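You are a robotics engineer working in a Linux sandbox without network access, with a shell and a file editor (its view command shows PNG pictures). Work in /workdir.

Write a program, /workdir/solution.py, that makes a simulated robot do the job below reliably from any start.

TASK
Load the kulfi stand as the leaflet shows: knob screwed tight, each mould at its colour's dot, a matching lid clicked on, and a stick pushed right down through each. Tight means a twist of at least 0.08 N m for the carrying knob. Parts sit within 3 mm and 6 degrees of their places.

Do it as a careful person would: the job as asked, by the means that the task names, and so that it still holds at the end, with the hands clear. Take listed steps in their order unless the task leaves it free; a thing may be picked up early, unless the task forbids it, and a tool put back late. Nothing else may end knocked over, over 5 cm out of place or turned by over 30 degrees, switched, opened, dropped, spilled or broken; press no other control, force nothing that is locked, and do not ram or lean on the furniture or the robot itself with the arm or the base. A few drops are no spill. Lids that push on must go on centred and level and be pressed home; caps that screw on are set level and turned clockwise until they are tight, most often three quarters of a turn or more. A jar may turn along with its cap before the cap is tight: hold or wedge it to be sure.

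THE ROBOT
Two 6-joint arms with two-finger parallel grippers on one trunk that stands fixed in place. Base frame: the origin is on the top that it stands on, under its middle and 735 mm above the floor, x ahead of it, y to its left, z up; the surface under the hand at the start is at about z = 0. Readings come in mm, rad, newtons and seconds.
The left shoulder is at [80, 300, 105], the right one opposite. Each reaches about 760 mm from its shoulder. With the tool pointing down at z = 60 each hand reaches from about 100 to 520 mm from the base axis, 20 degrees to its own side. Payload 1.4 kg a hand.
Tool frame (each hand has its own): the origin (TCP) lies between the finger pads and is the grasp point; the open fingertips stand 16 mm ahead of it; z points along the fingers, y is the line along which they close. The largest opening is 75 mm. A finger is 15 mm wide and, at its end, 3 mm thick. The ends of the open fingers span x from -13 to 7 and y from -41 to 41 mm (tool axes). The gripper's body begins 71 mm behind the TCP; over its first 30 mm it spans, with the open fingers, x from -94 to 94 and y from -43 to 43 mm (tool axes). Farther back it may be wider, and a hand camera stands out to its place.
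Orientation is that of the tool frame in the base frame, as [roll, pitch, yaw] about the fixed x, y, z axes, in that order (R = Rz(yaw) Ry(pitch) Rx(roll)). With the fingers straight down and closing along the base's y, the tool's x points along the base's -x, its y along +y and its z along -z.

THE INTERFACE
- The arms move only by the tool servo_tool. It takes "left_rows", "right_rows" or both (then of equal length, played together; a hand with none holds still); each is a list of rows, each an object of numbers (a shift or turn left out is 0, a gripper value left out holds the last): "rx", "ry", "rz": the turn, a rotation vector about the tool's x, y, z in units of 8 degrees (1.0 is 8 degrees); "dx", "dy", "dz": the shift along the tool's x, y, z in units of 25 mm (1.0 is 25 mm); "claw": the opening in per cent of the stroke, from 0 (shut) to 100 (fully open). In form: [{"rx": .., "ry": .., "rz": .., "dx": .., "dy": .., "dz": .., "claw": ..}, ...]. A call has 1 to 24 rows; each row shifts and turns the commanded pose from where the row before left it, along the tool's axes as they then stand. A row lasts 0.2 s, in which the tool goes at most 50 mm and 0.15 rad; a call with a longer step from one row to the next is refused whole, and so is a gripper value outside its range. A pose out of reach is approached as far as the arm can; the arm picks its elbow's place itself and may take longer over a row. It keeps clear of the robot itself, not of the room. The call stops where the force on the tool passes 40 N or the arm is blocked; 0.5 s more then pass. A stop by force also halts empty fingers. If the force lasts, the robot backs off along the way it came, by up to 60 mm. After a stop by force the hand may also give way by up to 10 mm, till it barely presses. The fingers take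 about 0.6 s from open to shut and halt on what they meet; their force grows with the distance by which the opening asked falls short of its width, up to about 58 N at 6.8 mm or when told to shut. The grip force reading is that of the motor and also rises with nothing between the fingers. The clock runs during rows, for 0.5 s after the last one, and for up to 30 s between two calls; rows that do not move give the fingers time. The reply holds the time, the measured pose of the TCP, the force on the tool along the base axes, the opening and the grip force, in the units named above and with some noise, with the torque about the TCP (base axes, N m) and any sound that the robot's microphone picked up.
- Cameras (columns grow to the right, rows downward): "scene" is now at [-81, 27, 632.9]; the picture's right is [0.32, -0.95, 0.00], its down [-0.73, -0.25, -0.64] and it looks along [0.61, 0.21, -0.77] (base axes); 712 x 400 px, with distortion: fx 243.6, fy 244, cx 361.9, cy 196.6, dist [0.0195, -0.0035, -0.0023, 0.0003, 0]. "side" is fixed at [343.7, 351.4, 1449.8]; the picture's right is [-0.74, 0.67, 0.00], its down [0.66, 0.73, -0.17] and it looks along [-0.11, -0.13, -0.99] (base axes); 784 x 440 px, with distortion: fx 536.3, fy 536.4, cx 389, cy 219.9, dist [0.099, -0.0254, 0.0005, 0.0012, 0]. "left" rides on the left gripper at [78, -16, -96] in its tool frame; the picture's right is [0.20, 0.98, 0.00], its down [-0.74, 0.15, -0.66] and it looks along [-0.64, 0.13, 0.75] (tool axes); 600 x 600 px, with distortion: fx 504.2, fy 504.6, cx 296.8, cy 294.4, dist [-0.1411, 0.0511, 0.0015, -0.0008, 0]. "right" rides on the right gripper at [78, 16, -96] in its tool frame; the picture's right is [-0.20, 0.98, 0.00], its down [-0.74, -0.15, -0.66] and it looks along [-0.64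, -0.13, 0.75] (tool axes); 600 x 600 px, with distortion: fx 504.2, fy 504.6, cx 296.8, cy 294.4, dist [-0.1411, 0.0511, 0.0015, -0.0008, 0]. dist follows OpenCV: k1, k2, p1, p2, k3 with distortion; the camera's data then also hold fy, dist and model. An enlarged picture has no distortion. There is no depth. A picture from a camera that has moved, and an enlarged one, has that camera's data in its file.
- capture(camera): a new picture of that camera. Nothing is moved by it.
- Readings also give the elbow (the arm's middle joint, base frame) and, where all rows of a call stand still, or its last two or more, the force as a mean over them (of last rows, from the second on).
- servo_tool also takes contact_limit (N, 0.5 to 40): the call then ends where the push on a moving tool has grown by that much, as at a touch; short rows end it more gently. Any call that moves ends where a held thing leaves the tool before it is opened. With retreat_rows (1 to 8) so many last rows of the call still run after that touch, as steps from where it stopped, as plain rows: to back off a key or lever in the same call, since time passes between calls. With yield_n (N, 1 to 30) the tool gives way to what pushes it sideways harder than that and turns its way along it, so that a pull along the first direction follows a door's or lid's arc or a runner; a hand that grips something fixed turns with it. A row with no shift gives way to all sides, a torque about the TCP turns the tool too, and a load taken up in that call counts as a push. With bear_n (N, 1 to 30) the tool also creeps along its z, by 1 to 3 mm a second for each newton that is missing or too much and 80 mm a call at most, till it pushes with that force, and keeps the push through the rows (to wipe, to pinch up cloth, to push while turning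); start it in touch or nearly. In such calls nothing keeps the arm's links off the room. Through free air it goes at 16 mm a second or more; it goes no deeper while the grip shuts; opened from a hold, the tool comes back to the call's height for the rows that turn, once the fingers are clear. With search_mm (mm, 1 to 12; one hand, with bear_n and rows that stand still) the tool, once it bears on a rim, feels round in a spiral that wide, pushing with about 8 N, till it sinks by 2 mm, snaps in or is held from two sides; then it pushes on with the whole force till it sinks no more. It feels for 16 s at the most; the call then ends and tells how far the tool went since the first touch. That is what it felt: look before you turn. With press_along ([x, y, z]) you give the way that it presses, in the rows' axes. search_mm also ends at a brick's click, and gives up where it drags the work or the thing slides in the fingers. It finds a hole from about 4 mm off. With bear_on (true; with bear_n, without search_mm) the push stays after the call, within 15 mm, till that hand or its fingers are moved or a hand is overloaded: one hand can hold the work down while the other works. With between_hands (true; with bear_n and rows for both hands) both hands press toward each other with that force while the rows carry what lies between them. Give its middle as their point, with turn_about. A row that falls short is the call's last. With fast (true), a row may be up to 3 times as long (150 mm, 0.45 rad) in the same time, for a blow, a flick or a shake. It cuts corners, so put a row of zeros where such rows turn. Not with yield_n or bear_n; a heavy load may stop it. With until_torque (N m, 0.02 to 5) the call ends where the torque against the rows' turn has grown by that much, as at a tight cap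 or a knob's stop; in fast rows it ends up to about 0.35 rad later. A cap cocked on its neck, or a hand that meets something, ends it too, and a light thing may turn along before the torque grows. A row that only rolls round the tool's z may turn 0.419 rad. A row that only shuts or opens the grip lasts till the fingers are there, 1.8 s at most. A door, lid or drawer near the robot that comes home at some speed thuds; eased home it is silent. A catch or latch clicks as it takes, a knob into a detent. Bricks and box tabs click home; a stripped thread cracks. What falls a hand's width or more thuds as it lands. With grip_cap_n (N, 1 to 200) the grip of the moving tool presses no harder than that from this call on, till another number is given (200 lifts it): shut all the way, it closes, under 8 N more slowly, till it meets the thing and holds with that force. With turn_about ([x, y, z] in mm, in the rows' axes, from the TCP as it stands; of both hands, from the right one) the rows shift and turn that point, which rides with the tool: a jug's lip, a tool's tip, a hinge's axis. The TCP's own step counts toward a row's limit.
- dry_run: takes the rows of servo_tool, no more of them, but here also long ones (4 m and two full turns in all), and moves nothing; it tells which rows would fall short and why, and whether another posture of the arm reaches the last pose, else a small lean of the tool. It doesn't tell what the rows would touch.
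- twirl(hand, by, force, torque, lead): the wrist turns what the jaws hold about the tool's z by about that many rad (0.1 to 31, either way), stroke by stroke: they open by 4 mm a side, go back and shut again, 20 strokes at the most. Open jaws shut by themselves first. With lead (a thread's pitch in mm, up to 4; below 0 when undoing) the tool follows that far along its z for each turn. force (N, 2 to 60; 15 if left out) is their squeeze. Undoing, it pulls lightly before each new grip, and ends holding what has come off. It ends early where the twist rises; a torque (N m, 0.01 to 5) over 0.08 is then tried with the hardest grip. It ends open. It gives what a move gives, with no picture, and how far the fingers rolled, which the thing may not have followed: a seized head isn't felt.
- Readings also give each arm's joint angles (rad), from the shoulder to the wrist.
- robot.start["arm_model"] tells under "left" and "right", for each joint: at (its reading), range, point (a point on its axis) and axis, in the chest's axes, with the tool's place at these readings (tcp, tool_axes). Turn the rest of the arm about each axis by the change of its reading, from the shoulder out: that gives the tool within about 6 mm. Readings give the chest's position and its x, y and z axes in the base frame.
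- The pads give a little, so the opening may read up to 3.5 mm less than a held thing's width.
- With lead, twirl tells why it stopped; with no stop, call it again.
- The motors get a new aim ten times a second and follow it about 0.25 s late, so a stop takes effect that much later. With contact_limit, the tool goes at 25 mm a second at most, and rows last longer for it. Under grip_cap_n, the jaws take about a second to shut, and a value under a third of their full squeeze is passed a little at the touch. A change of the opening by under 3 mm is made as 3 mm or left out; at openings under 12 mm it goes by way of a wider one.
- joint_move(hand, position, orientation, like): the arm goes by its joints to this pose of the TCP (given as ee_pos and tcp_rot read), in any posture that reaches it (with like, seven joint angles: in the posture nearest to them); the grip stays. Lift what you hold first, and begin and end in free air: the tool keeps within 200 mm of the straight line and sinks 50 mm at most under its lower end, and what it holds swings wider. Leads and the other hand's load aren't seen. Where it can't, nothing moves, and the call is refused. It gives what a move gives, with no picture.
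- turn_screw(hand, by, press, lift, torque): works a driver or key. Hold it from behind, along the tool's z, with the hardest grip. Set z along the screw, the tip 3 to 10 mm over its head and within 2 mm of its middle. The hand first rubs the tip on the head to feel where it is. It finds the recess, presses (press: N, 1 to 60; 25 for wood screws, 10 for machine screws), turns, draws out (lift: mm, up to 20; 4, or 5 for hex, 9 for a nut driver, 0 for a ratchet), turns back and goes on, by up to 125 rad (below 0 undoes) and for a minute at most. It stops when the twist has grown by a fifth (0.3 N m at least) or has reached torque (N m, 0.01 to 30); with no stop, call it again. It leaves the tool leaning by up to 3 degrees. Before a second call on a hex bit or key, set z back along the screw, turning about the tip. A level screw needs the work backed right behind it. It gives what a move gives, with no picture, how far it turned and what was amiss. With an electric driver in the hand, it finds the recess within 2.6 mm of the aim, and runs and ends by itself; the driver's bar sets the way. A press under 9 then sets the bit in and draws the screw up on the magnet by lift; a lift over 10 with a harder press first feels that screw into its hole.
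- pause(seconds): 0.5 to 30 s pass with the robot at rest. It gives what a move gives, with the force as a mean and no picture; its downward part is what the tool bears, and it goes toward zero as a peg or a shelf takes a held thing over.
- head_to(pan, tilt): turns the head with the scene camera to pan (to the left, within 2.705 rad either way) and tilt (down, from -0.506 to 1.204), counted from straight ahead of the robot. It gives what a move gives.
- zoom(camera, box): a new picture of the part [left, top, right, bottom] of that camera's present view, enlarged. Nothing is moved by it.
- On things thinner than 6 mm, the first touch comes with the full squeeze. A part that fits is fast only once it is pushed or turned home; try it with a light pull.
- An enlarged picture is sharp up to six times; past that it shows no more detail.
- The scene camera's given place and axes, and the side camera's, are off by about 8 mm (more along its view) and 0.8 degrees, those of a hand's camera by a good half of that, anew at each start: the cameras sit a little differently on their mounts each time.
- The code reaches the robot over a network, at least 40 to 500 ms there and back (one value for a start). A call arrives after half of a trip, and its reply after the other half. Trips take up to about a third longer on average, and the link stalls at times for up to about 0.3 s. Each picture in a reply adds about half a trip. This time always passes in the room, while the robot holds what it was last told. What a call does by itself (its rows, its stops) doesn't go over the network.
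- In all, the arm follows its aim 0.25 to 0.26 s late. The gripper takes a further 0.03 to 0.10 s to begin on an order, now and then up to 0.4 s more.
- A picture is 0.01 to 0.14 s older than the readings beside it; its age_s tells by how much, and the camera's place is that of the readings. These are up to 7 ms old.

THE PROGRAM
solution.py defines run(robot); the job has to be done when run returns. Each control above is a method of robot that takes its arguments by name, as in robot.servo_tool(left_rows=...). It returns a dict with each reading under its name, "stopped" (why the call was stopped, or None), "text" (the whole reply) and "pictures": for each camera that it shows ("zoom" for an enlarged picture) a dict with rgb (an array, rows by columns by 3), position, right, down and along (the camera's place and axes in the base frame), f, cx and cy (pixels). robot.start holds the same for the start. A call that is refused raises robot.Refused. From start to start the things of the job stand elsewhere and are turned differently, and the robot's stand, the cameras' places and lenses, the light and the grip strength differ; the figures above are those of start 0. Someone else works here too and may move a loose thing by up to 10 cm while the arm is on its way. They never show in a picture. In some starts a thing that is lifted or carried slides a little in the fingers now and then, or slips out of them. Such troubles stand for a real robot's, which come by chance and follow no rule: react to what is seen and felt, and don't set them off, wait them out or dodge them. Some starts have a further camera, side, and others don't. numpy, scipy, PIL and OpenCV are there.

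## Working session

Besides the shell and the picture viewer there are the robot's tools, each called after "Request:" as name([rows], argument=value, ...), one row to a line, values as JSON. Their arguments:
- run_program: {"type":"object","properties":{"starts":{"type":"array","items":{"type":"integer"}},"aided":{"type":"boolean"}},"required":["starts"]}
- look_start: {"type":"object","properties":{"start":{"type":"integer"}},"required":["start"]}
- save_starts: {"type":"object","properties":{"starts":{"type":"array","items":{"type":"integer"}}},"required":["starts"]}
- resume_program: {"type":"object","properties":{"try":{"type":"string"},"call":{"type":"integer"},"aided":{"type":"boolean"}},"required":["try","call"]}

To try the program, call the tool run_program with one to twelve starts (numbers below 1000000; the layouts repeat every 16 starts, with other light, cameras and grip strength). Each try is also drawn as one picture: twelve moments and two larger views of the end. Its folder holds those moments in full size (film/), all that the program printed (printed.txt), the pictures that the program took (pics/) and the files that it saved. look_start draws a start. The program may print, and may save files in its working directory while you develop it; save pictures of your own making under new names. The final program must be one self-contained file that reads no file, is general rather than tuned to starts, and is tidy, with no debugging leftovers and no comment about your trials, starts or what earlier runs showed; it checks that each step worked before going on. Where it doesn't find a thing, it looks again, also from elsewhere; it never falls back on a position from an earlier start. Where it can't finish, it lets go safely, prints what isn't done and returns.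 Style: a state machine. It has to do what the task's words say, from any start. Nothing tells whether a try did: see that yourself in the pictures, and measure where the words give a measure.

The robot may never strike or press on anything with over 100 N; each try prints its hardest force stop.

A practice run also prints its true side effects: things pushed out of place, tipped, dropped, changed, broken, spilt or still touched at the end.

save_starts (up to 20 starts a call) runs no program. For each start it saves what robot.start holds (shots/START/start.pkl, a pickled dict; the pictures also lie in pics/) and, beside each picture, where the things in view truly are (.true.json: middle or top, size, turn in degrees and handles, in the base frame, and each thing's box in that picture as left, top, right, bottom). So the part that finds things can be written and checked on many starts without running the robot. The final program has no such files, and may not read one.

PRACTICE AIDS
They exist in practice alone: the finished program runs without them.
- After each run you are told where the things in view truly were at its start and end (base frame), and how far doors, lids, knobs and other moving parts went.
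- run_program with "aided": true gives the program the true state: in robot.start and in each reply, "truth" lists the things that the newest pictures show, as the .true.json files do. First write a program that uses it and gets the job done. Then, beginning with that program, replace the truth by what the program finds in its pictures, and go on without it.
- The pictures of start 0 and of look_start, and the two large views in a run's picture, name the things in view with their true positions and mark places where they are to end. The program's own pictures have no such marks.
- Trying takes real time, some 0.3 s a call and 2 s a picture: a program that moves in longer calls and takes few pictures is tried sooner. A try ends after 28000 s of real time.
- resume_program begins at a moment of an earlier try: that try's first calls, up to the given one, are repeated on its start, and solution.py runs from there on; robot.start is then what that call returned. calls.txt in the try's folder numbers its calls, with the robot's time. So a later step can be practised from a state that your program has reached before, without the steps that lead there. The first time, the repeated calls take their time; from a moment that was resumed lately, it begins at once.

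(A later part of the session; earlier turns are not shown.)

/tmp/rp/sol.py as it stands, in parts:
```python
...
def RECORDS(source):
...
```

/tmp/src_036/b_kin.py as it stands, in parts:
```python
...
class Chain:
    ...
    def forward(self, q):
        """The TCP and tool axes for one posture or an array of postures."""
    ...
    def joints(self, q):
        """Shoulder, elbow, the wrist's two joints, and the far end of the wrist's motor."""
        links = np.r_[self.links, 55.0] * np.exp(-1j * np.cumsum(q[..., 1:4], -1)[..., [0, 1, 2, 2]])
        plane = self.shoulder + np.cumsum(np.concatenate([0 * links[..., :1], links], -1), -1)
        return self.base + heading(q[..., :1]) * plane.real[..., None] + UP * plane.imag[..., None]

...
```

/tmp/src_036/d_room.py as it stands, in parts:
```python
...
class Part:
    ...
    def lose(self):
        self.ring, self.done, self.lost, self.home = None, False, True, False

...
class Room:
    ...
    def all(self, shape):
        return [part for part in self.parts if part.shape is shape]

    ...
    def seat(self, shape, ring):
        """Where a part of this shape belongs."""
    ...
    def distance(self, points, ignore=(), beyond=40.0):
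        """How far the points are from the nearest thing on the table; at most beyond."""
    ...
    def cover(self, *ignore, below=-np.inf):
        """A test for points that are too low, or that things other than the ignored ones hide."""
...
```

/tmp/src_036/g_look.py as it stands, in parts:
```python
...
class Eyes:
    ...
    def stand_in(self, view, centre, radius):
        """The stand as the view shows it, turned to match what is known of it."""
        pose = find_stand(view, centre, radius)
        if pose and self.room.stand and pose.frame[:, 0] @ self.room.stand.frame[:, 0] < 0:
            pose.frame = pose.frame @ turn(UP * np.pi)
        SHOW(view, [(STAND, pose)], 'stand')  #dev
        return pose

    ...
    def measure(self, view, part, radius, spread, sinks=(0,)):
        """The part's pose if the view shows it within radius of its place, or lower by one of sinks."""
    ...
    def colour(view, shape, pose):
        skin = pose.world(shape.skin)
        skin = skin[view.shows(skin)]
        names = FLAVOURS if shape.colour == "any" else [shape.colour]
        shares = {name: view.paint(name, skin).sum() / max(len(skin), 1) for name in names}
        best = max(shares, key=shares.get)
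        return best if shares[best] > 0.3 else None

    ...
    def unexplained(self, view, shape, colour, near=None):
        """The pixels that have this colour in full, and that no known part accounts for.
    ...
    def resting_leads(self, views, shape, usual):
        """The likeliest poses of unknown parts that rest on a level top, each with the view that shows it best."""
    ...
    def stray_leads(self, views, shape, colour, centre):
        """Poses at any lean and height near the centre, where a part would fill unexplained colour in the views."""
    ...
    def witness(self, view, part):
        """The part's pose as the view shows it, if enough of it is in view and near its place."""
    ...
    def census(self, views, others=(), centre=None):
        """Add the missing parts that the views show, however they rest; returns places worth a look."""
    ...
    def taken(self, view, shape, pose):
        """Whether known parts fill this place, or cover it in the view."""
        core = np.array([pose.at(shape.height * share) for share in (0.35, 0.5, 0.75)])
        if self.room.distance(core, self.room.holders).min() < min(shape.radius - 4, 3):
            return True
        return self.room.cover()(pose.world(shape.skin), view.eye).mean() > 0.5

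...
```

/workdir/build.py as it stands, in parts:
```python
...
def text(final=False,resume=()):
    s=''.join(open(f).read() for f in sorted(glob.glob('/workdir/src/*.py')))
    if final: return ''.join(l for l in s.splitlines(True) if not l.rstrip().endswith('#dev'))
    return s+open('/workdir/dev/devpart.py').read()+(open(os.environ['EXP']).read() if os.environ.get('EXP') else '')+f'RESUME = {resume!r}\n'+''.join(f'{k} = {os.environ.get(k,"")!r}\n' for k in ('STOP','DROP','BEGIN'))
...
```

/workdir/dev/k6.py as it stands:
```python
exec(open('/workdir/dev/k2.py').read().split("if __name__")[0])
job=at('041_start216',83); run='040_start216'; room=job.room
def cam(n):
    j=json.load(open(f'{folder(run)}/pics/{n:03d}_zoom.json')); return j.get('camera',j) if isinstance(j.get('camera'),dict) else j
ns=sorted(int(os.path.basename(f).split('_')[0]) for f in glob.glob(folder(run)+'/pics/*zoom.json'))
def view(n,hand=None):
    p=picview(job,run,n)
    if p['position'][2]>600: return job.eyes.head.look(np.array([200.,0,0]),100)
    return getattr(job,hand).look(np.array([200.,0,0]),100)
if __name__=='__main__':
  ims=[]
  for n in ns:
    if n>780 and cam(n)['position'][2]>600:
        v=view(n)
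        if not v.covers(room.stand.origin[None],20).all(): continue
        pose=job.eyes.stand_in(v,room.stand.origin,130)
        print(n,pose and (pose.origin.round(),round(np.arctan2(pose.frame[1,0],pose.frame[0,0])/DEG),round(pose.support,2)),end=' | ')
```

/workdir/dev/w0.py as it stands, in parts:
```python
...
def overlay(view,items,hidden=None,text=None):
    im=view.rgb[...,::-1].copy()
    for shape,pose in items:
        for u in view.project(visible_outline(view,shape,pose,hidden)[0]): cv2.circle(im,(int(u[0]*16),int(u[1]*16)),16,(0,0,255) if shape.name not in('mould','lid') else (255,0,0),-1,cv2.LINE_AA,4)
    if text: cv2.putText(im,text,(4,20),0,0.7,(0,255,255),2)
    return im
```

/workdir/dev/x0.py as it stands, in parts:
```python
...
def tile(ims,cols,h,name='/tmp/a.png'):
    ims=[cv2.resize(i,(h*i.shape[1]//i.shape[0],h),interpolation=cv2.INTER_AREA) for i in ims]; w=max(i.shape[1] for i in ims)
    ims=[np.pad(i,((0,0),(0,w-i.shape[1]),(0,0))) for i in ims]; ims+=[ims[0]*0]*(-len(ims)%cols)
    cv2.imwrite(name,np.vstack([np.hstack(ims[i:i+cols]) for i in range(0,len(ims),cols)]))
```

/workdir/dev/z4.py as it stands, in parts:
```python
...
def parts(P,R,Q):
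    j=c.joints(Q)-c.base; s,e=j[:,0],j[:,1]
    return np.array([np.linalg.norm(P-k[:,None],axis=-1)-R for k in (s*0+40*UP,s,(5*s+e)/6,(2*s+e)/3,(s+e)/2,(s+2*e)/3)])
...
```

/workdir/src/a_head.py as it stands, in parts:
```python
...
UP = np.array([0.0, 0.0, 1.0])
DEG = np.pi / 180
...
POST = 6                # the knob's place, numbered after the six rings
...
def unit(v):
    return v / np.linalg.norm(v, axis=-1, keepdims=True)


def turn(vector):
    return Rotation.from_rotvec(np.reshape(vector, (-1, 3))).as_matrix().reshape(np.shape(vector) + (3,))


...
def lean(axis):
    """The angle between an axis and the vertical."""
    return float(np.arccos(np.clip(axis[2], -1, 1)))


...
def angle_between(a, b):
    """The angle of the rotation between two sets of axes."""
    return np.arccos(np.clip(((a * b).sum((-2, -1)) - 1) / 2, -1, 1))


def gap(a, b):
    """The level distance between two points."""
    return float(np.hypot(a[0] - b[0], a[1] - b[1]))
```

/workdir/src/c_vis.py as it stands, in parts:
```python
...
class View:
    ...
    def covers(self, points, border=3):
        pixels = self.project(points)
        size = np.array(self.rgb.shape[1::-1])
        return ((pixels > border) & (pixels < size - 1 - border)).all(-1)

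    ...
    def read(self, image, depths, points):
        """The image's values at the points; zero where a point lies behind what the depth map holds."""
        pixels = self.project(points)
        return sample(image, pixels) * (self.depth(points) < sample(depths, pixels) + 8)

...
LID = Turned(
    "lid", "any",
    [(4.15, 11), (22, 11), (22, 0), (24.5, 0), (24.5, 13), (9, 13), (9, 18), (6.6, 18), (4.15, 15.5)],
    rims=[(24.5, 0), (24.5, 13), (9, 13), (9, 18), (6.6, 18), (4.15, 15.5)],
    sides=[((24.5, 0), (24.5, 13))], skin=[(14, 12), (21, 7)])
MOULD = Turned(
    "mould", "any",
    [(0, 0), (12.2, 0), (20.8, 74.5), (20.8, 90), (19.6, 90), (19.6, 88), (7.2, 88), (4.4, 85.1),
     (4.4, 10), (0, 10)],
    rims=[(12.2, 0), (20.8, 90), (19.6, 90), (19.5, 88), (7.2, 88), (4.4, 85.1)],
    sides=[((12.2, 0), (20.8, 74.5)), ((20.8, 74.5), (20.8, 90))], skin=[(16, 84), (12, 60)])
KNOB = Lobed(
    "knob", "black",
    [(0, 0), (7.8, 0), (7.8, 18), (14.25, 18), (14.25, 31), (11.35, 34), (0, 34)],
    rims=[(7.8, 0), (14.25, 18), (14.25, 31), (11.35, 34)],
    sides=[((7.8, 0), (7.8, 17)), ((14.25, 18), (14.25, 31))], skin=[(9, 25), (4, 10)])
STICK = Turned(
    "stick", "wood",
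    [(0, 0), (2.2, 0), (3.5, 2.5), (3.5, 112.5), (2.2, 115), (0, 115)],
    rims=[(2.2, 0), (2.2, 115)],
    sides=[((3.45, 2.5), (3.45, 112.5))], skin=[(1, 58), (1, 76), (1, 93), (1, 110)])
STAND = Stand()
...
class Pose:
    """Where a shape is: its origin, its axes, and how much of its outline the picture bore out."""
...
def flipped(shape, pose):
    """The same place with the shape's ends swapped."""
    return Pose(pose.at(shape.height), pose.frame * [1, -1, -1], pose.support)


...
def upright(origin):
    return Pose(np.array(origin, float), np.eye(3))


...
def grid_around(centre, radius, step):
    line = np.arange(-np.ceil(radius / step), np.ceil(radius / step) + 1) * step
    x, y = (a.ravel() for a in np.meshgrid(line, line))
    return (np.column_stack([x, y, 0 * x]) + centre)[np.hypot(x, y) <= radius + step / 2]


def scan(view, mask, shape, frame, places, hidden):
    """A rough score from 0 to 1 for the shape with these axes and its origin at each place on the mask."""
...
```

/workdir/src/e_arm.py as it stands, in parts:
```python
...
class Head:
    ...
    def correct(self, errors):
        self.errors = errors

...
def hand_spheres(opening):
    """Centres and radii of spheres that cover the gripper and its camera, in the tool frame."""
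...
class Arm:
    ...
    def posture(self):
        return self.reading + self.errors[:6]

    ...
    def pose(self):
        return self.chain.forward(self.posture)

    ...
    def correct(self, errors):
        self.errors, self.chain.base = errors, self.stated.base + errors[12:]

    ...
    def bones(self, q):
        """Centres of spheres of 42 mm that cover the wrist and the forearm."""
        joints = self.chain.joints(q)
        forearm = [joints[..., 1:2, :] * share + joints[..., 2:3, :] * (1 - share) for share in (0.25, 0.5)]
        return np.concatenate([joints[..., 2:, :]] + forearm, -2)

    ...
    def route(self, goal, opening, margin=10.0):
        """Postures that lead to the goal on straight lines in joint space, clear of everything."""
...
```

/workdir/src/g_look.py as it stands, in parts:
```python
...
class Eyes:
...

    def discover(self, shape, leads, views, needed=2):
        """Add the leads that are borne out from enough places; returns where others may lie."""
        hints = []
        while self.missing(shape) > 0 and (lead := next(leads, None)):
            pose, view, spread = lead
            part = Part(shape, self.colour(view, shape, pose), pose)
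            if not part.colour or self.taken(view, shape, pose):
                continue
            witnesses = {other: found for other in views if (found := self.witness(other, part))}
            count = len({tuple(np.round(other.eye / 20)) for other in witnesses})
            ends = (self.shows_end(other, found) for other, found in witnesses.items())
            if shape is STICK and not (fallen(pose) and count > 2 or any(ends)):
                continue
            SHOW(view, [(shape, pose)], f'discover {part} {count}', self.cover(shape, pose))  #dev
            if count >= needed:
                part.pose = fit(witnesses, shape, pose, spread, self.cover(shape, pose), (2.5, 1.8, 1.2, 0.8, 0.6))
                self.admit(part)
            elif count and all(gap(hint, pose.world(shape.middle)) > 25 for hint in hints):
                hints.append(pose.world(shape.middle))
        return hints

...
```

View /tmp/a.png

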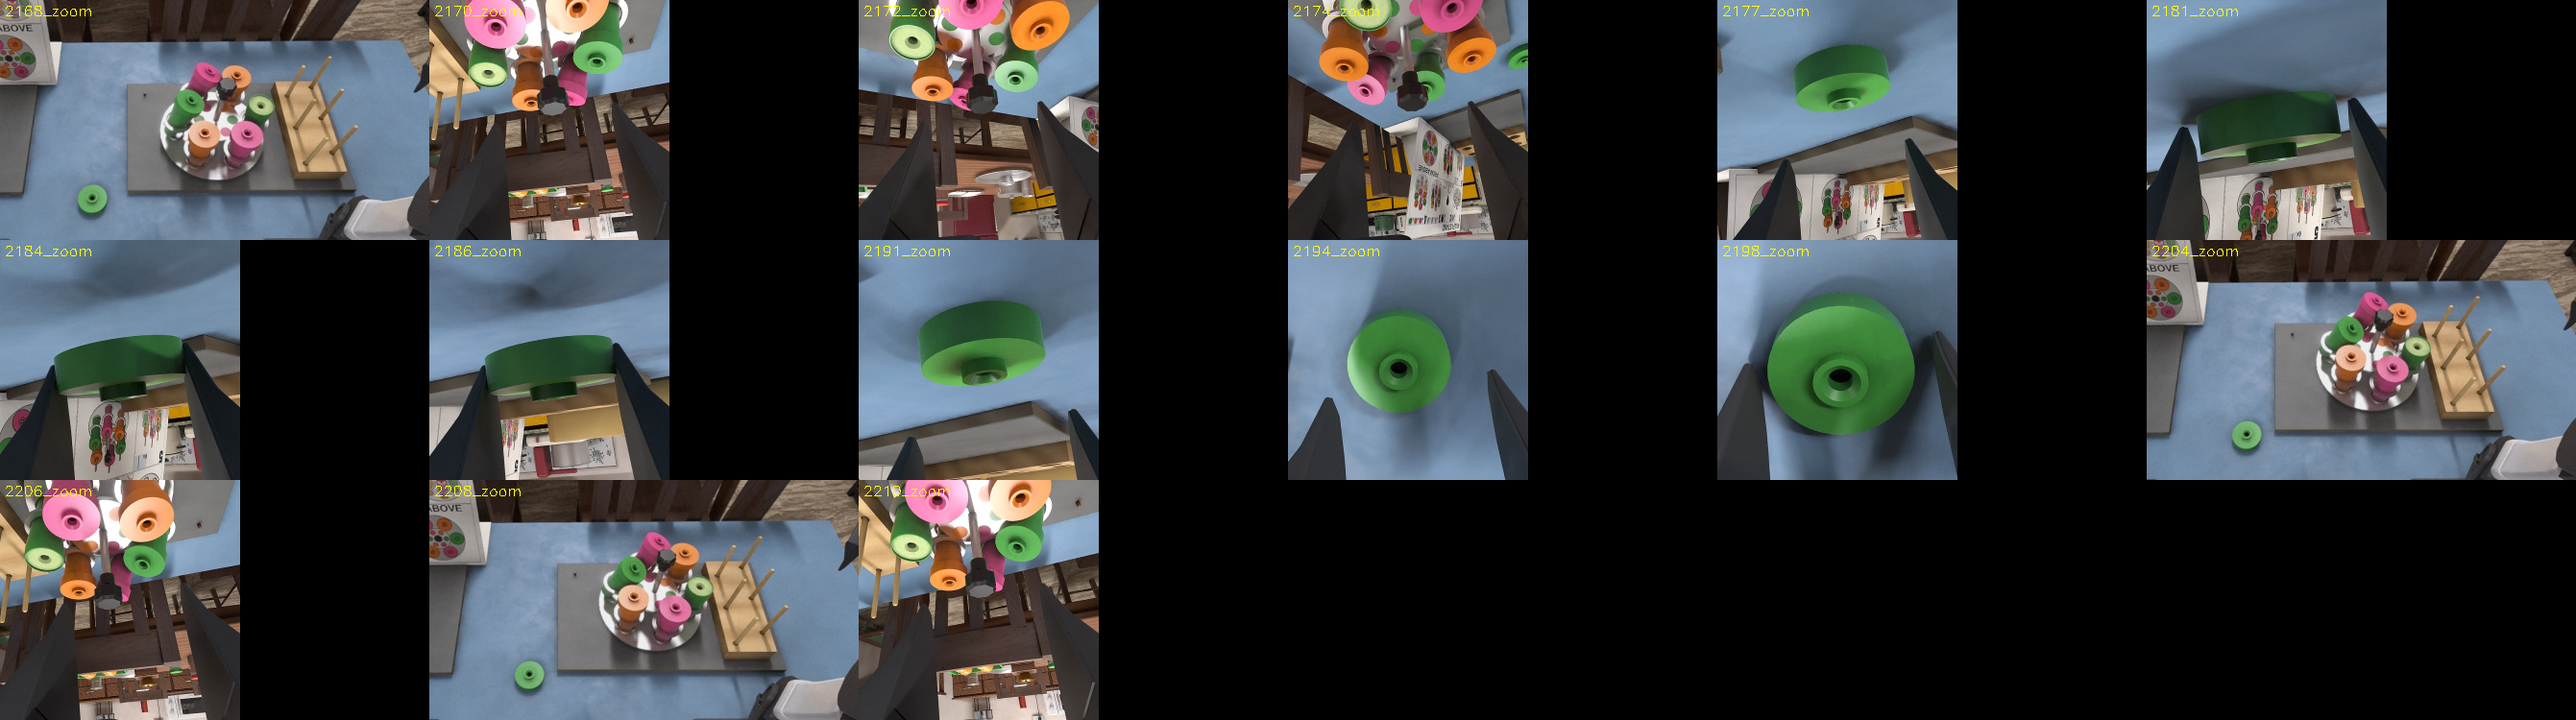

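```bash
cd /workdir; cat > dev/k7.py <<'EOF'
exec(open('/workdir/dev/k6.py').read().split("if __name__=='__main__':\n  ims")[0])
v=view(2168); pose=job.eyes.stand_in(v,room.stand.origin,130); room.stand=replace(room.stand,origin=pose.origin*[1,1,0]+room.stand.origin*[0,0,1],frame=pose.frame)
room.parts=[p for p in room.parts if p.shape is STICK]
for r in range(6):
    for s in (MOULD,LID): room.parts.append(Part(s,STAND.COLOURS[r],room.seat(s,r),r)); room.parts[-1].done=True
room.parts.append(Part(KNOB,'black',room.seat(KNOB,POST),POST)); room.parts[-1].done=True
arm=job.right
def near(q):
    c,r=hand_spheres(63); c,r=np.vstack([c,arm.mount.origin+[7,0,-9]]),np.r_[r,22]
    tcp,fr=arm.chain.forward(q); pts=np.vstack([tcp+c@fr.T,arm.bones(q)]); r=np.r_[r,np.full(5,42)]
    d=room.distance(pts,(),200.)-r; i=d[:-5].argmin()
    return f'hand {d[i]:.0f} at {c[i].round()} bones {d[-5:].round()}'
Q={}
for n in (2174,2177,2181,2184,2186,2191,2194,2198,774,779,784):
    view(n,'right'); Q[n]=arm.posture.copy(); print(n,(Q[n]/DEG).round(),arm.pose[0].round(),near(Q[n]),arm.chain.joints(Q[n])[2:].round().tolist())
for a,b in ((2174,2177),(2191,2194)):
    view(a,'right'); arm.opening=63; way=arm.route(Q[b],63); print('route',len(way))
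    line=np.vstack([np.linspace(x,y,14) for x,y in zip([Q[a]]+way,way)])
    for q in line: print('  ',arm.chain.forward(q)[0].round(),near(q))
EOF
python3 dev/k7.py; sed -n '/def distance/,/def cover/p' src/d_room.py
```

```text
2174 [ 22. -14.   6. -10.  18.  45.] [ 268. -190.  215.] hand 38 at [-5. 33. 14.] bones [158. 158. 158. 158. 158.] [[235.0, -228.0, 455.0], [256.0, -219.0, 384.0], [305.0, -199.0, 401.0]]
2177 [ 79.  -2.  40. -82. -13. -14.] [155.  60.  63.] hand 71 at [  2. -56. -50.] bones [106.  81. 104. 133. 148.] [[104.0, -66.0, 265.0], [114.0, -16.0, 211.0], [121.0, 23.0, 249.0]]
2181 [ 79.   4.  45. -94. -14. -15.] [156.  68.  21.] hand 72 at [  3. -57. -62.] bones [ 68.  85. 108. 100. 134.] [[103.0, -61.0, 221.0], [113.0, -10.0, 168.0], [120.0, 29.0, 207.0]]
2184 [ 79.   0.  41. -85. -13. -15.] [155.  64.  48.] hand 71 at [  3. -57. -62.] bones [ 93.  86. 110. 122. 142.] [[102.0, -60.0, 251.0], [112.0, -10.0, 197.0], [119.0, 29.0, 235.0]]
2186 [ 74.  -0.  44. -89.   0.  -0.] [159.  64.  44.] hand 66 at [  3. -57. -62.] bones [ 85.  62.  84. 117. 138.] [[122.0, -71.0, 244.0], [136.0, -20.0, 192.0], [146.0, 17.0, 231.0]]
2191 [ 74.  -2.  42. -85.   0.   1.] [159.  62.  57.] hand 71 at [  3. -57. -62.] bones [ 99.  61.  85. 124. 142.] [[122.0, -72.0, 257.0], [136.0, -22.0, 205.0], [147.0, 16.0, 244.0]]
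2194 [ 67.  42. -25. -10.   7. -36.] [162.  72.  59.] hand 88 at [  2. -56. -50.] bones [133. 125. 158. 132. 119.] [[229.0, 114.0, 289.0], [225.0, 105.0, 215.0], [246.0, 156.0, 209.0]]
2198 [ 67.  42. -17. -18.   7. -37.] [162.  68.  23.] hand 83 at [  3. -57. -62.] bones [128. 117. 158. 105. 116.] [[230.0, 109.0, 252.0], [227.0, 101.0, 179.0], [248.0, 151.0, 172.0]]
774 [ 78.  -2.  41. -82. -12. -14.] [155.  60.  60.] hand 71 at [  2. -56. -50.] bones [104.  80. 103. 131. 147.] [[104.0, -67.0, 262.0], [115.0, -17.0, 209.0], [122.0, 22.0, 247.0]]
779 [ 79.   4.  46. -93. -14. -14.] [156.  65.  21.] hand 70 at [  3. -57. -62.] bones [ 68.  85. 107. 100. 133.] [[102.0, -62.0, 222.0], [112.0, -12.0, 169.0], [119.0, 27.0, 207.0]]
784 [ 77.  -0.  43. -87.  -7.  -7.] [157.  65.  46.] hand 67 at [  3. -57. -62.] bones [ 88.  74.  96. 119. 139.] [[112.0, -67.0, 247.0], [124.0, -16.0, 194.0], [133.0, 22.0, 233.0]]
route 3
   [ 268. -190.  215.] hand 38 at [-5. 33. 14.] bones [158. 158. 158. 158. 158.]
   [ 270. -186.  213.] hand 35 at [ -0. -33.  14.] bones [158. 158. 158. 158. 158.]
   [ 271. -181.  211.] hand 32 at [-0. 33. 14.] bones [158. 158. 158. 158. 158.]
   [ 273. -177.  209.] hand 30 at [-0. 33. 14.] bones [158. 158. 158. 158. 158.]
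   [ 274. -172.  208.] hand 27 at [-0. 33. 14.] bones [158. 158. 158. 158. 158.]
   [ 276. -167.  206.] hand 25 at [ 4. 33. 14.] bones [158. 158. 158. 158. 158.]
   [ 277. -162.  204.] hand 22 at [ 4. 33. 14.] bones [158. 158. 158. 158. 158.]
   [ 278. -157.  202.] hand 21 at [ 4. 33. 14.] bones [158. 158. 158. 158. 158.]
   [ 279. -152.  200.] hand 20 at [-0. 33. 14.] bones [158. 158. 158. 158. 158.]
   [ 280. -147.  199.] hand 20 at [  4. -33.  14.] bones [158. 158. 158. 158. 158.]
   [ 280. -142.  197.] hand 18 at [  4. -33.  14.] bones [158. 158. 158. 158. 158.]
   [ 281. -136.  195.] hand 17 at [  4. -33.  14.] bones [158. 156. 158. 158. 158.]
   [ 281. -131.  194.] hand 15 at [  4. -33.  14.] bones [158. 154. 158. 158. 158.]
   [ 282. -125.  192.] hand 14 at [  4. -33.  14.] bones [158. 153. 158. 158. 158.]
   [ 282. -125.  192.] hand 14 at [  4. -33.  14.] bones [158. 153. 158. 158. 158.]
   [ 281. -120.  190.] hand 14 at [  4. -33.  14.] bones [158. 150. 158. 158. 158.]
   [ 281. -114.  187.] hand 14 at [  4. -33.  10.] bones [158. 147. 158. 158. 158.]
   [ 280. -109.  185.] hand 16 at [  4. -34.   4.] bones [158. 144. 158. 158. 158.]
   [ 279. -103.  183.] hand 17 at [  4. -34.   4.] bones [158. 142. 158. 158. 158.]
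   [278. -98. 181.] hand 17 at [  4. -34.  -3.] bones [158. 139. 158. 158. 158.]
   [277. -92. 178.] hand 20 at [  4. -34.  -3.] bones [158. 136. 158. 158. 158.]
   [276. -87. 176.] hand 20 at [  3. -35. -11.] bones [158. 134. 158. 158. 158.]
   [274. -81. 174.] hand 23 at [  3. -36. -20.] bones [158. 131. 158. 158. 158.]
   [273. -75. 172.] hand 23 at [  3. -36. -20.] bones [158. 128. 157. 158. 158.]
   [271. -70. 169.] hand 24 at [  1. -40. -29.] bones [158. 126. 155. 158. 158.]
   [269. -64. 167.] hand 26 at [  1. -40. -29.] bones [158. 123. 153. 158. 158.]
   [267. -59. 165.] hand 27 at [  1. -40. -39.] bones [158. 120. 151. 158. 158.]
   [264. -53. 163.] hand 27 at [  1. -47. -39.] bones [158. 118. 148. 158. 158.]
   [264. -53. 163.] hand 27 at [  1. -47. -39.] bones [158. 118. 148. 158. 158.]
   [260. -42. 155.] hand 26 at [  4. -33.  14.] bones [158. 109. 140. 158. 158.]
   [254. -31. 147.] hand 17 at [  4. -33.  14.] bones [158. 100. 132. 158. 158.]
   [248. -20. 139.] hand 17 at [  4. -33.  10.] bones [151.  91. 123. 153. 156.]
   [242. -10. 131.] hand 20 at [  3. -35. -11.] bones [141.  82. 115. 146. 151.]
   [234.   0. 123.] hand 23 at [  1. -40. -29.] bones [132.  74. 107. 139. 147.]
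   [226.  10. 115.] hand 22 at [  1. -47. -39.] bones [122.  85. 103. 132. 142.]
   [218.  19. 107.] hand 22 at [  2. -56. -50.] bones [113.  96. 114. 125. 137.]
   [208.  27.  99.] hand 31 at [  3. -57. -62.] bones [104.  95. 125. 118. 135.]
   [199.  35.  92.] hand 43 at [  3. -57. -62.] bones [106.  86. 122. 112. 137.]
   [188.  42.  84.] hand 53 at [  3. -57. -62.] bones [115.  78. 114. 118. 140.]
   [178.  49.  77.] hand 60 at [  3. -57. -62.] bones [124.  69. 106. 125. 144.]
   [167.  55.  70.] hand 68 at [  3. -57. -62.] bones [115.  72.  98. 131. 147.]
   [155.  60.  63.] hand 71 at [  2. -56. -50.] bones [106.  81. 104. 133. 148.]
route 1
   [159.  62.  57.] hand 71 at [  3. -57. -62.] bones [ 99.  61.  85. 124. 142.]
   [160.  67.  55.] hand 69 at [  3. -57. -62.] bones [106.  66.  93. 120. 134.]
   [161.  70.  53.] hand 72 at [  3. -57. -62.] bones [112.  72. 103. 117. 126.]
   [162.  73.  52.] hand 75 at [  3. -57. -62.] bones [118.  79. 114. 116. 120.]
   [163.  75.  51.] hand 77 at [  3. -57. -62.] bones [122.  87. 120. 116. 116.]
   [163.  77.  50.] hand 79 at [  3. -57. -62.] bones [126.  95. 127. 118. 116.]
   [164.  78.  50.] hand 81 at [  3. -57. -62.] bones [129. 102. 133. 120. 115.]
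   [164.  79.  50.] hand 82 at [  3. -57. -62.] bones [131. 105. 139. 124. 113.]
   [164.  79.  51.] hand 83 at [  3. -57. -62.] bones [133. 109. 145. 129. 111.]
   [164.  78.  52.] hand 84 at [  3. -57. -62.] bones [133. 112. 151. 134. 109.]
   [164.  77.  53.] hand 85 at [  3. -57. -62.] bones [133. 115. 156. 140. 110.]
   [163.  76.  55.] hand 85 at [  3. -57. -62.] bones [132. 119. 157. 140. 113.]
   [163.  74.  57.] hand 87 at [  3. -57. -62.] bones [131. 122. 158. 136. 116.]
   [162.  72.  59.] hand 88 at [  2. -56. -50.] bones [133. 125. 158. 132. 119.]
    def distance(self, points, ignore=(), beyond=40.0):
        """How far the points are from the nearest thing on the table; at most beyond."""
        flat = points.reshape(-1, 3)
        nearest = np.full(len(flat), beyond)
        things = [(part.shape, part.pose) for part in self.parts if part not in ignore and not part.lost]
        top = max([POST_TOP] + [pose.at(shape.height)[2] for shape, pose in things])
        low = np.flatnonzero(flat[:, 2] < top + 10 + beyond)
        x, y, z = flat[low].T
        for shape, pose in things + [(STAND, self.stand)] * (self.stand is not None and STAND not in ignore):
            ends, reach = np.array([pose.origin, pose.at(shape.height)]), shape.radius + beyond
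            (x0, y0, _), (x1, y1, z1) = ends.min(0) - reach, ends.max(0) + reach
            near = low[(x > x0) & (x < x1) & (y > y0) & (y < y1) & (z < z1)]
            nearest[near] = np.minimum(nearest[near], shape.distance(*pose.local(flat[near]).T))
        for box in self.holders:
            if box not in ignore:
                nearest[low] = np.minimum(nearest[low], np.maximum(box.low - flat[low], flat[low] - box.high).max(1))
        return nearest.reshape(points.shape[:-1])

    def fence(self, points):
        """How far the points are from the leaflet, the basket, the trunk and the table's far side."""
        x, y, z = np.moveaxis(points, -1, 0)
        foot, end = self.leaflet
        leaflet = np.maximum(np.maximum((foot + 0.27 * z - x) * 0.96, end - y), z - 300)
        return np.min([leaflet, np.maximum(self.basket - y, z - 100), np.hypot(x, y) - 55, foot + 170 - x], 0)

    def cover(self, *ignore, below=-np.inf):
```

```bash
cd /workdir; cat > dev/k8.py <<'EOF'
exec(open('/workdir/dev/x0.py').read())
out=[]
for d in sorted(glob.glob('/workdir/runs/039_*')):
    R=RECORDS(d); last={}
    for n in sorted(R) if isinstance(R,dict) else range(len(R)):
        if not R[n]: continue
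        name,kw,r=R[n]
        if not isinstance(r,dict): continue
        for h in ('left','right'):
            if name=='servo_tool' and h+'_rows' in kw and len(kw)==1 and h in last and not r.get('stopped'):
                p,F=last[h]; L=0; A=0
                for row in kw[h+'_rows']:
                    s=np.array([row.get(k,0) for k in('dx','dy','dz')])*25; w=np.array([row.get(k,0) for k in('rx','ry','rz')])*8*DEG
                    p=p+F@s; F=F@turn(w); L+=np.linalg.norm(s); A+=np.linalg.norm(w)
                G=Rotation.from_euler('xyz',r[h+'_tcp_rot']).as_matrix()
                if L>60: out.append([L,A/DEG,*(np.array(r[h+'_ee_pos'])-p),angle_between(F,G)/DEG,n,int(d[-3:])])
            if h+'_ee_pos' in r: last[h]=np.array(r[h+'_ee_pos']),Rotation.from_euler('xyz',r[h+'_tcp_rot']).as_matrix()
o=np.array(out); e=np.linalg.norm(o[:,2:5],axis=1)
print(len(o)); print('pos',np.percentile(e,[50,90,99,100]).round(1),'z',np.percentile(o[:,4],[0,1,10,50,90,99,100]).round(1),'ang',np.percentile(o[:,5],[50,90,99,100]).round(1))
np.set_printoptions(suppress=True,linewidth=150); print(o[np.argsort(-e)[:8]].round(1))
EOF
python3 dev/k8.py; grep -n "def park" -A14 src/z_job.py
```

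```text
1387
pos [2.4 4.3 6.1 9. ] z [-6.5 -3.2 -1.5  0.6  2.6  4.4  5.9] ang [0.5 0.9 1.3 1.9]
[[510.5 120.5   5.3   6.4  -3.3   1.7 390.  158. ]
 [346.1  57.2   7.1  -1.3   5.1   0.7 696.  160. ]
 [242.9  30.    4.3   2.5   5.7   0.7 818.  161. ]
 [131.6  35.2  -1.8   4.3   5.7   0.6 259.  158. ]
 [140.5  19.5  -3.7  -0.5   5.9   0.8 280.  158. ]
 [508.5 102.1   1.7   0.8  -6.5   1.  790.  159. ]
 [318.   53.2   6.6   0.7   0.8   0.8 585.  157. ]
 [ 99.5  50.2  -5.    0.4  -4.2   1.   37.  160. ]]
46:    def park(self, arm):
47-        """Hold the hand high over its own side, out of the other arm's way."""
48-        side = np.sign(arm.chain.base[1])
49-        place = arm.chain.base + heading(side * 35 * DEG) * 210 + UP * 205
50-        if np.linalg.norm(arm.pose[0] - place) > 20:
51-            arm.travel(arm.postures(place, tool_frame(side * 35 * DEG, 20 * DEG))[0])
52-
53-    def free_spot(self):
54-        """A bare spot of the table that both hands reach."""
55-        places = grid_around(np.array([220.0, 20, 0]), 130, 10)
56-        reach = np.max([np.linalg.norm(places - arm.chain.base, axis=1) for arm in self.arms], 0)
57-        held = [arm.load for arm in self.arms]
58-        free = np.minimum(self.room.elbow_room(places), self.room.distance(places + 10 * UP, held, 80.0) - 15)
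59-        return places[np.argmax(4 * np.minimum(free, 55) - np.maximum(reach, 340) - 0.2 * np.abs(places[:, 0] - 210))]
60-
```

```bash
cd /workdir; cat > dev/k9.py <<'EOF'
exec(open('/workdir/dev/k6.py').read().split("if __name__=='__main__':\n  ims")[0])
eyes=job.eyes
def setup():
    room.parts[:]=[p for p in P0 if p.shape in (STICK,LID)]
    for r in range(6): room.parts.append(Part(MOULD,STAND.COLOURS[r],room.seat(MOULD,r),r)); room.parts[-1].done=True
    room.parts.append(Part(KNOB,'black',room.seat(KNOB,POST),POST)); room.parts[-1].done=True
P0=list(room.parts); setup()
v=view(653); pose=job.eyes.stand_in(v,room.stand.origin,130); room.stand=replace(room.stand,origin=pose.origin*[1,1,0]+room.stand.origin*[0,0,1],frame=pose.frame); setup()
for p in room.all(LID): print(p,p.pose.origin.round(),round(lean(p.pose.axis)/DEG))
first=min(room.all(LID),key=lambda p:gap(p.pose.origin,np.array([298,325,0]))); r=[r for r in range(6) if STAND.COLOURS[r]==first.colour]; first.ring=max(r,key=lambda r:room.seat(LID,r).origin[0]); first.pose=room.seat(LID,first.ring); first.done=True
lid=min(room.all(LID),key=lambda p:gap(p.pose.origin,np.array([300,207,0]))); lid.lose(); print('lost',lid)
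over=[view(n) for n in (662,663,664,665)]; hv=[view(n,'left') for n in (667,669,671)]
def SHOW(view,items,text,*a):
    if text.startswith('discover'): print('   ',text,items[0][1].origin.round(1),round(lean(items[0][1].axis)/DEG),round(items[0][1].support,2))
if __name__=='__main__':
  print('hints',eyes.census(over),lid.lost,lid.pose.origin.round(1),lean(lid.pose.axis)/DEG)
  if lid.lost: print('hints',eyes.census(hv,over,np.array([295,290,20.])),lid.lost,lid.pose.origin.round(1),lean(lid.pose.axis)/DEG)
  tile([overlay(v,[(LID,lid.pose)]) for v in over[2:]+hv],3,450)
EOF
python3 dev/k9.py; grep -n "^def resting_ways" -A22 src/*.py; grep -n "^def flipped" -A6 src/*.py; grep -n "^LID = " -A7 src/c_vis.py
```

```text
green lid [368. 241.  11.] 0
green lid [296. 210.  12.] 0
orange lid [367. 325.  11.] 0
pink lid [288. 324.  13.] 0
orange lid [171. 258.  13.] 26
pink lid [168. 337.  12.] 24
lost green lid
    discover green lid 1 [289.9 263.1  13. ] 1 0.81
    discover green lid 1 [295.  266.7   4.7] 1 0.79
    discover green lid 1 [291.7 264.3  10.4] 2 0.81
    discover green lid 1 [291.7 264.4  10.4] 2 0.79
    discover green lid 1 [291.1 264.2  11.1] 2 0.79
    discover green lid 1 [291.3 263.9  11. ] 2 0.81
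    discover green lid 1 [290.6 263.9  11.8] 1 0.8
    discover green lid 1 [290.4 263.5  12.2] 1 0.84
    discover green lid 1 [290.5 263.3  12.4] 1 0.85
    discover green lid 1 [290.1 263.2  12.7] 1 0.81
hints [array([289.82, 263.08,  21.96]), array([291.45, 264.19,  19.41]), array([290., 264.,  20.])] True [296.2 210.1  11.9] 0.0
    discover green lid 4 [290.1 263.1  12.4] 1 0.92
hints [] False [289.5 263.1  13.4] 0.7974089494414
src/g_look.py:6:def resting_ways(shape, usual):
src/g_look.py-7-    """(axes, height of the middle) for the ways in which a part stands, or else may lean or lie."""
src/g_look.py-8-    if usual:
src/g_look.py-9-        levels = (0, BOARD) if shape is LID else (BOARD,) if shape is STICK else (BOARD, 0)
src/g_look.py-10-        return [(np.eye(3), level + shape.height / 2) for level in levels]
src/g_look.py-11-    lying = {LID: (25, 19, 8), MOULD: (83.5, 22, 24), KNOB: (72, 17, 16), STICK: (90, HOLDER + 3.5, 48)}
src/g_look.py-12-    tilt, height, count = lying[shape]
src/g_look.py-13-    ways = [(tilt, height, count)] + [(5, BOARD + STICK.height / 2, 8)] * (shape is STICK)
src/g_look.py-14-    return [(turn(heading(angle) * tilt * DEG), height)
src/g_look.py-15-            for tilt, height, count in ways for angle in np.arange(count) * 2 * np.pi / count]
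src/g_look.py-16-
src/g_look.py-17-
src/g_look.py-18-def directions(count):
src/g_look.py-19-    """Unit vectors that are spread evenly all round."""
src/g_look.py-20-    z = np.linspace(1, -1, 2 * count + 1)[1::2, None]
src/g_look.py-21-    return heading(np.arange(count) * np.pi * (3 - 5 ** 0.5)) * np.sqrt(1 - z ** 2) + UP * z
src/g_look.py-22-
src/g_look.py-23-
src/g_look.py-24-class Eyes:
src/g_look.py-25-    """Finds, measures and keeps track of the stand and the parts."""
src/g_look.py-26-
src/g_look.py-27-    def __init__(self, robot, room, arms):
src/g_look.py-28-        self.robot, self.room, self.arms = robot, room, arms
src/c_vis.py:328:def flipped(shape, pose):
src/c_vis.py-329-    """The same place with the shape's ends swapped."""
src/c_vis.py-330-    return Pose(pose.at(shape.height), pose.frame * [1, -1, -1], pose.support)
src/c_vis.py-331-
src/c_vis.py-332-
src/c_vis.py-333-def fallen(pose):
src/c_vis.py-334-    return lean(pose.axis) > 20 * DEG
264:LID = Turned(
265-    "lid", "any",
266-    [(4.15, 11), (22, 11), (22, 0), (24.5, 0), (24.5, 13), (9, 13), (9, 18), (6.6, 18), (4.15, 15.5)],
267-    rims=[(24.5, 0), (24.5, 13), (9, 13), (9, 18), (6.6, 18), (4.15, 15.5)],
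268-    sides=[((24.5, 0), (24.5, 13))], skin=[(14, 12), (21, 7)])
269-MOULD = Turned(
270-    "mould", "any",
271-    [(0, 0), (12.2, 0), (20.8, 74.5), (20.8, 90), (19.6, 90), (19.6, 88), (7.2, 88), (4.4, 85.1),
```

```bash
cd /workdir; cat > dev/k10.py <<'EOF'
exec(open('/workdir/dev/k9.py').read().split("if __name__=='__main__':\n  print('hints'")[0])
for n,h in [(602,'left'),(624,'right'),(673,'left'),(677,'left'),(682,'left'),(686,'left'),(691,'left'),(696,'right'),(700,'right'),(706,'right'),(708,'right'),(720,'right'),(739,'right'),(758,'right'),(779,'right')]:
    v=view(n,h); arm=getattr(job,h); tcp,F=arm.pose
    place=np.array([290,263,12.]) if n in(673,677) else np.array([298,325,12.]) if n==602 else np.array([154,68,0.])
    res=[]
    if n not in (682,686,706,708):
      for fl in (0,1):
        g=Pose(place,np.eye(3)); g=flipped(LID,g) if fl else g
        part=Part(LID,'green',g); lid.lost=True
        p=eyes.measure(v,part,20,(6,6,1.5*DEG),(0,-5,5)); res.append(p and (p.origin.round(1).tolist(),round(p.support,2)))
    print(n,h,tcp.round(),'tilt %.0f'%(lean(-F[:,2])/DEG),res)
EOF
python3 dev/k10.py | tail -15; sed -n '/    def set_down/,$p' src/h_hand.py
```

```text
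602 left [290. 324.  32.] tilt 11 [None, None]
624 right [155.  76.  27.] tilt 13 [None, None]
673 left [288. 253.  69.] tilt 45 [([291.9, 262.4, 13.8], 0.93), ([292.0, 262.2, 26.8], 0.95)]
677 left [289. 254.  30.] tilt 46 [([292.5, 262.8, 13.4], 0.9), ([292.6, 262.7, 26.4], 0.76)]
682 left [291. 254.  58.] tilt 45 []
686 left [164.  74.  41.] tilt 42 []
691 left [165.  77.  58.] tilt 46 [([158.9, 70.1, 3.2], 0.94), ([159.1, 69.9, 16.1], 0.99)]
696 right [160.  67.  62.] tilt 10 [([157.2, 76.9, 4.5], 0.87), ([157.3, 76.7, 17.4], 0.9)]
700 right [156.  76.  24.] tilt 11 [([157.1, 77.0, 4.7], 0.89), ([157.2, 76.8, 17.7], 0.92)]
706 right [156.  72.  52.] tilt 10 []
708 right [163.  70.  47.] tilt 10 []
720 right [162.  69.  22.] tilt 11 [([161.2, 70.6, 4.2], 0.88), ([161.3, 70.4, 17.1], 0.93)]
739 right [159.  70.  22.] tilt 11 [([159.3, 71.1, 4.4], 0.92), ([159.4, 71.0, 17.4], 0.91)]
758 right [160.  70.  23.] tilt 9 [([161.9, 69.5, 5.0], 0.97), ([161.9, 69.4, 18.0], 0.94)]
779 right [156.  65.  21.] tilt 46 [([160.5, 73.0, 4.9], 0.91), ([160.5, 72.6, 17.9], 0.76)]
    def set_down(self, arm, place):
        part = arm.load
        target, posture = self.plan_rest(arm, place)
        if target is None:
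            self.abandon(arm, place)
            raise Trouble(f"the {part} could not be set down properly")
        arm.travel(posture)
        self.inspect(arm)
        arm.settle(*self.aim(arm, target.raised(6)), within=1.5)
        self.lower(arm, target.raised(-0.5))
        if lean(target.axis) < 45 * DEG:
            part.pose = aligned(upright(part.pose.origin), part.pose.frame)
        self.sight(arm, part, 8, (6, 5, 3 * DEG))

    def abandon(self, arm, place):
        """Put a part down by feel alone, when it is not known how it lies in the fingers."""
        part = arm.load
        lowest = part.pose.world(part.shape.hull)[:, 2].min()
        tcp, frame = arm.pose
        azimuth = np.arctan2(*(place - arm.chain.base)[1::-1])
        axes = tool_frame(azimuth, max(lean(-frame[:, 2]), 10 * DEG))
        arm.travel(arm.postures(place + UP * (tcp[2] - lowest + 40), axes)[0])
        arm.creep(place + UP * 20, axes, touch=16)
        arm.ease_off(-UP)
        self.let_go(arm, 40)
        part.lose()
```

```bash
cd /workdir; cat > dev/k11.py <<'EOF'
exec(open('/workdir/dev/k9.py').read().split("if __name__=='__main__':\n  print('hints'")[0])
print('balance',job.left.balance)
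for v in hv:
    m=eyes.unexplained(v,LID,'any'); pl=grid_around(np.array([290,263,12.]),8,2.5)
    print('score',scan(v,m,LID,np.eye(3),pl,eyes.cover(LID,upright(pl[0]))).max().round(2),v.covers(pl[:1]+13*UP,-60),unit(v.eye-pl[0])[2].round(2))
print([ (p.origin.round().tolist(),round(p.support,2)) for p,_,_ in eyes.resting_leads(hv,LID,True)])
print([ (p.origin.round().tolist(),round(lean(p.axis)/DEG),round(p.support,2)) for p,_,_ in eyes.stray_leads(hv+over,LID,'green',np.array([290,263,22.]))])
tile([overlay(v,[(p.shape,p.pose) for p in room.parts if not p.lost]) for v in hv],3,450)
EOF
python3 dev/k11.py | tail -6; sed -n '/^class Turned/,/^class Lobed/p' src/c_vis.py
```

```text
balance [0.98 1.   0.97]
score 0.35 [ True] 0.81
score 0.42 [ True] 0.83
score 0.52 [ True] 0.83
[([290.0, 263.0, 12.0], 0.92)]
[([290.0, 263.0, 26.0], 179, 0.85), ([290.0, 263.0, 26.0], 179, 0.85), ([290.0, 263.0, 26.0], 179, 0.84), ([290.0, 263.0, 13.0], 1, 0.83)]
class Turned:
    """A part that is round about its z axis, given by the corners of its half section.

    rims are the corners that show as edges, sides the slopes that show as silhouettes,
    and skin two circles that have the part's colour.
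    """

    spins = (0.0,)

    def __init__(self, name, colour, section, rims, sides, skin):
        self.name, self.colour, self.sides = name, colour, sides
        self.radius, self.height = np.max(section, 0)
        self.middle, self.envelope = UP * self.height / 2, np.vstack(sides).T[::-1]
        rings = [circle(r, h, int(np.clip(4 * r, 16, 64))) for r, h in rims]
        points, tangents = (np.vstack(part) for part in zip(*rings))
        self.points = points * self.bulge(points)
        ahead = points + 0.01 * tangents
        self.tangents = unit(ahead * self.bulge(ahead) - self.points)
        self.skin = np.vstack([circle(r, h, 6)[0] for r, h in skin])
        self.hull = np.vstack([circle(r, h, 4 + int(r / 2))[0] for (r0, h0), (r1, h1) in sides
                               for r, h in np.linspace((r0, h0), (r1, h1), 2 + int((h1 - h0) / 12))])
        solid = np.zeros((int(self.height * 10) + 21, int(self.radius * 10) + 11), np.uint8)
        corners = [(round(r * 10) if r else -9, round(h * 10) + 10) for r, h in section]
        cv2.fillPoly(solid, [np.array(corners, np.int32)], 1)
        self.solid = cv2.erode(solid, np.ones((5, 5), np.uint8))

    def bulge(self, points):
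        """The factors by which the real surface lies out from the round one."""
        return 1.0

    def distance(self, x, y, z):
        """Roughly how far points in the part's frame are from it."""
        radius = np.interp(z, *self.envelope)
        return np.maximum(np.hypot(x, y) - radius - 0.5, np.abs(z - self.height / 2) - self.height / 2)

    def contains(self, points):
        points = points / self.bulge(points)
        row = np.clip(points[..., 2] * 10 + 10.5, 0, self.solid.shape[0] - 1).astype(int)
        column = np.minimum(np.hypot(points[..., 0], points[..., 1]) * 10 + 0.5, self.solid.shape[1] - 1)
        return self.solid[row, column.astype(int)] > 0

    def outline(self, eye):
        """Points and tangents of the rims and silhouettes seen from eye, in the part's frame."""
        points, tangents = [self.points], [self.tangents]
        for (r0, h0), (r1, h1) in self.sides:
            cosine = (r0 + (r1 - r0) / (h1 - h0) * (eye[2] - h0)) / max(np.hypot(eye[0], eye[1]), 1e-6)
            count = max(4, int((h1 - h0) / 2))
            for sign in (-1, 1) if abs(cosine) < 1 else ():
                out = heading(np.arctan2(eye[1], eye[0]) + sign * np.arccos(cosine))
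                start, run = out * r0 + UP * h0, out * (r1 - r0) + UP * (h1 - h0)
                line = start + np.outer((np.arange(count) + 0.5) / count, run)
                points.append(line * self.bulge(line))
                tangents.append(np.tile(unit(run), (count, 1)))
        points, tangents = np.vstack(points), np.vstack(tangents)
        rays = points[:, None] + unit(eye - points)[:, None] * np.geomspace(0.6, 110, 24)[:, None]
        seen = ~self.contains(rays).any(1)
        return points[seen], tangents[seen]


class Lobed(Turned):
```

View /tmp/a.png

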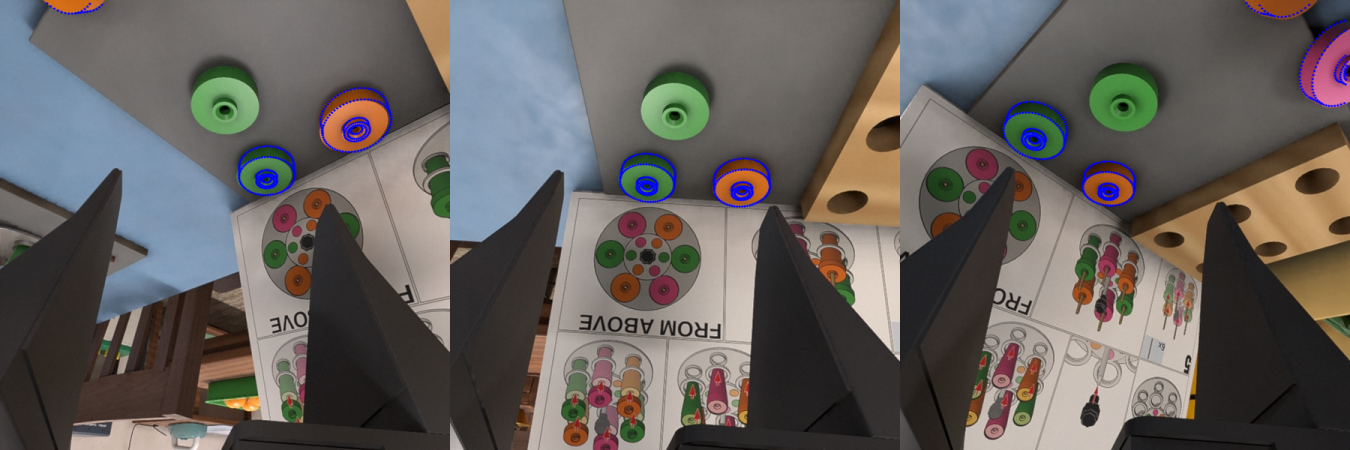

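```bash
cd /workdir; cat > dev/k12.py <<'EOF'
exec(open('/workdir/dev/k9.py').read().split("if __name__=='__main__':\n  print('hints'")[0])
def SHOW(*a): pass
rng=np.random.default_rng(0); e0=job.left.errors.copy(); b0=job.left.balance.copy()
for k in range(12):
    job.left.correct(e0+rng.normal(0,1,15)*np.r_[np.full(9,0.15*DEG),np.full(6,0.6)]); job.left.balance=b0*rng.normal(1,0.015,3); job.left.opening=63
    hv=[view(n,'left') for n in (667,669,671)]; lid.lost=True
    leads=list(eyes.resting_leads(hv,LID,True))
    print([(p.origin.round().tolist(),round(p.support,2),hv.index(v),eyes.colour(v,LID,p),eyes.taken(v,LID,p),[bool(eyes.witness(o,Part(LID,'green',p))) for o in hv+over]) for p,v,_ in leads])
EOF
python3 dev/k12.py | tail -12
```

```text
[([288.0, 263.0, 10.0], 0.91, 1, 'green', False, [True, True, True, False, False, True, True]), ([288.0, 263.0, 11.0], 0.92, 1, 'green', False, [True, True, True, False, False, True, True])]
[([289.0, 264.0, 11.0], 0.89, 2, 'green', False, [True, True, True, False, False, True, True]), ([288.0, 262.0, 11.0], 0.92, 1, 'green', False, [True, True, True, False, False, True, True])]
[([288.0, 265.0, 10.0], 0.9, 2, 'green', False, [True, True, True, False, False, True, True])]
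[([291.0, 264.0, 12.0], 0.9, 2, 'green', False, [True, True, True, False, False, True, True])]
[]
[([292.0, 262.0, 12.0], 0.91, 1, 'green', False, [True, True, True, False, False, True, True])]
[([290.0, 262.0, 12.0], 0.93, 1, 'green', False, [True, True, True, False, False, True, True])]
[]
[([293.0, 262.0, 14.0], 0.91, 1, 'green', False, [True, True, True, False, False, True, True])]
[]
[([291.0, 262.0, 13.0], 0.92, 1, 'green', False, [True, True, True, False, False, True, True]), ([291.0, 264.0, 13.0], 0.89, 2, 'green', False, [True, True, True, False, False, True, True])]
[([292.0, 263.0, 11.0], 0.91, 2, 'green', False, [True, True, True, False, False, True, True])]
```

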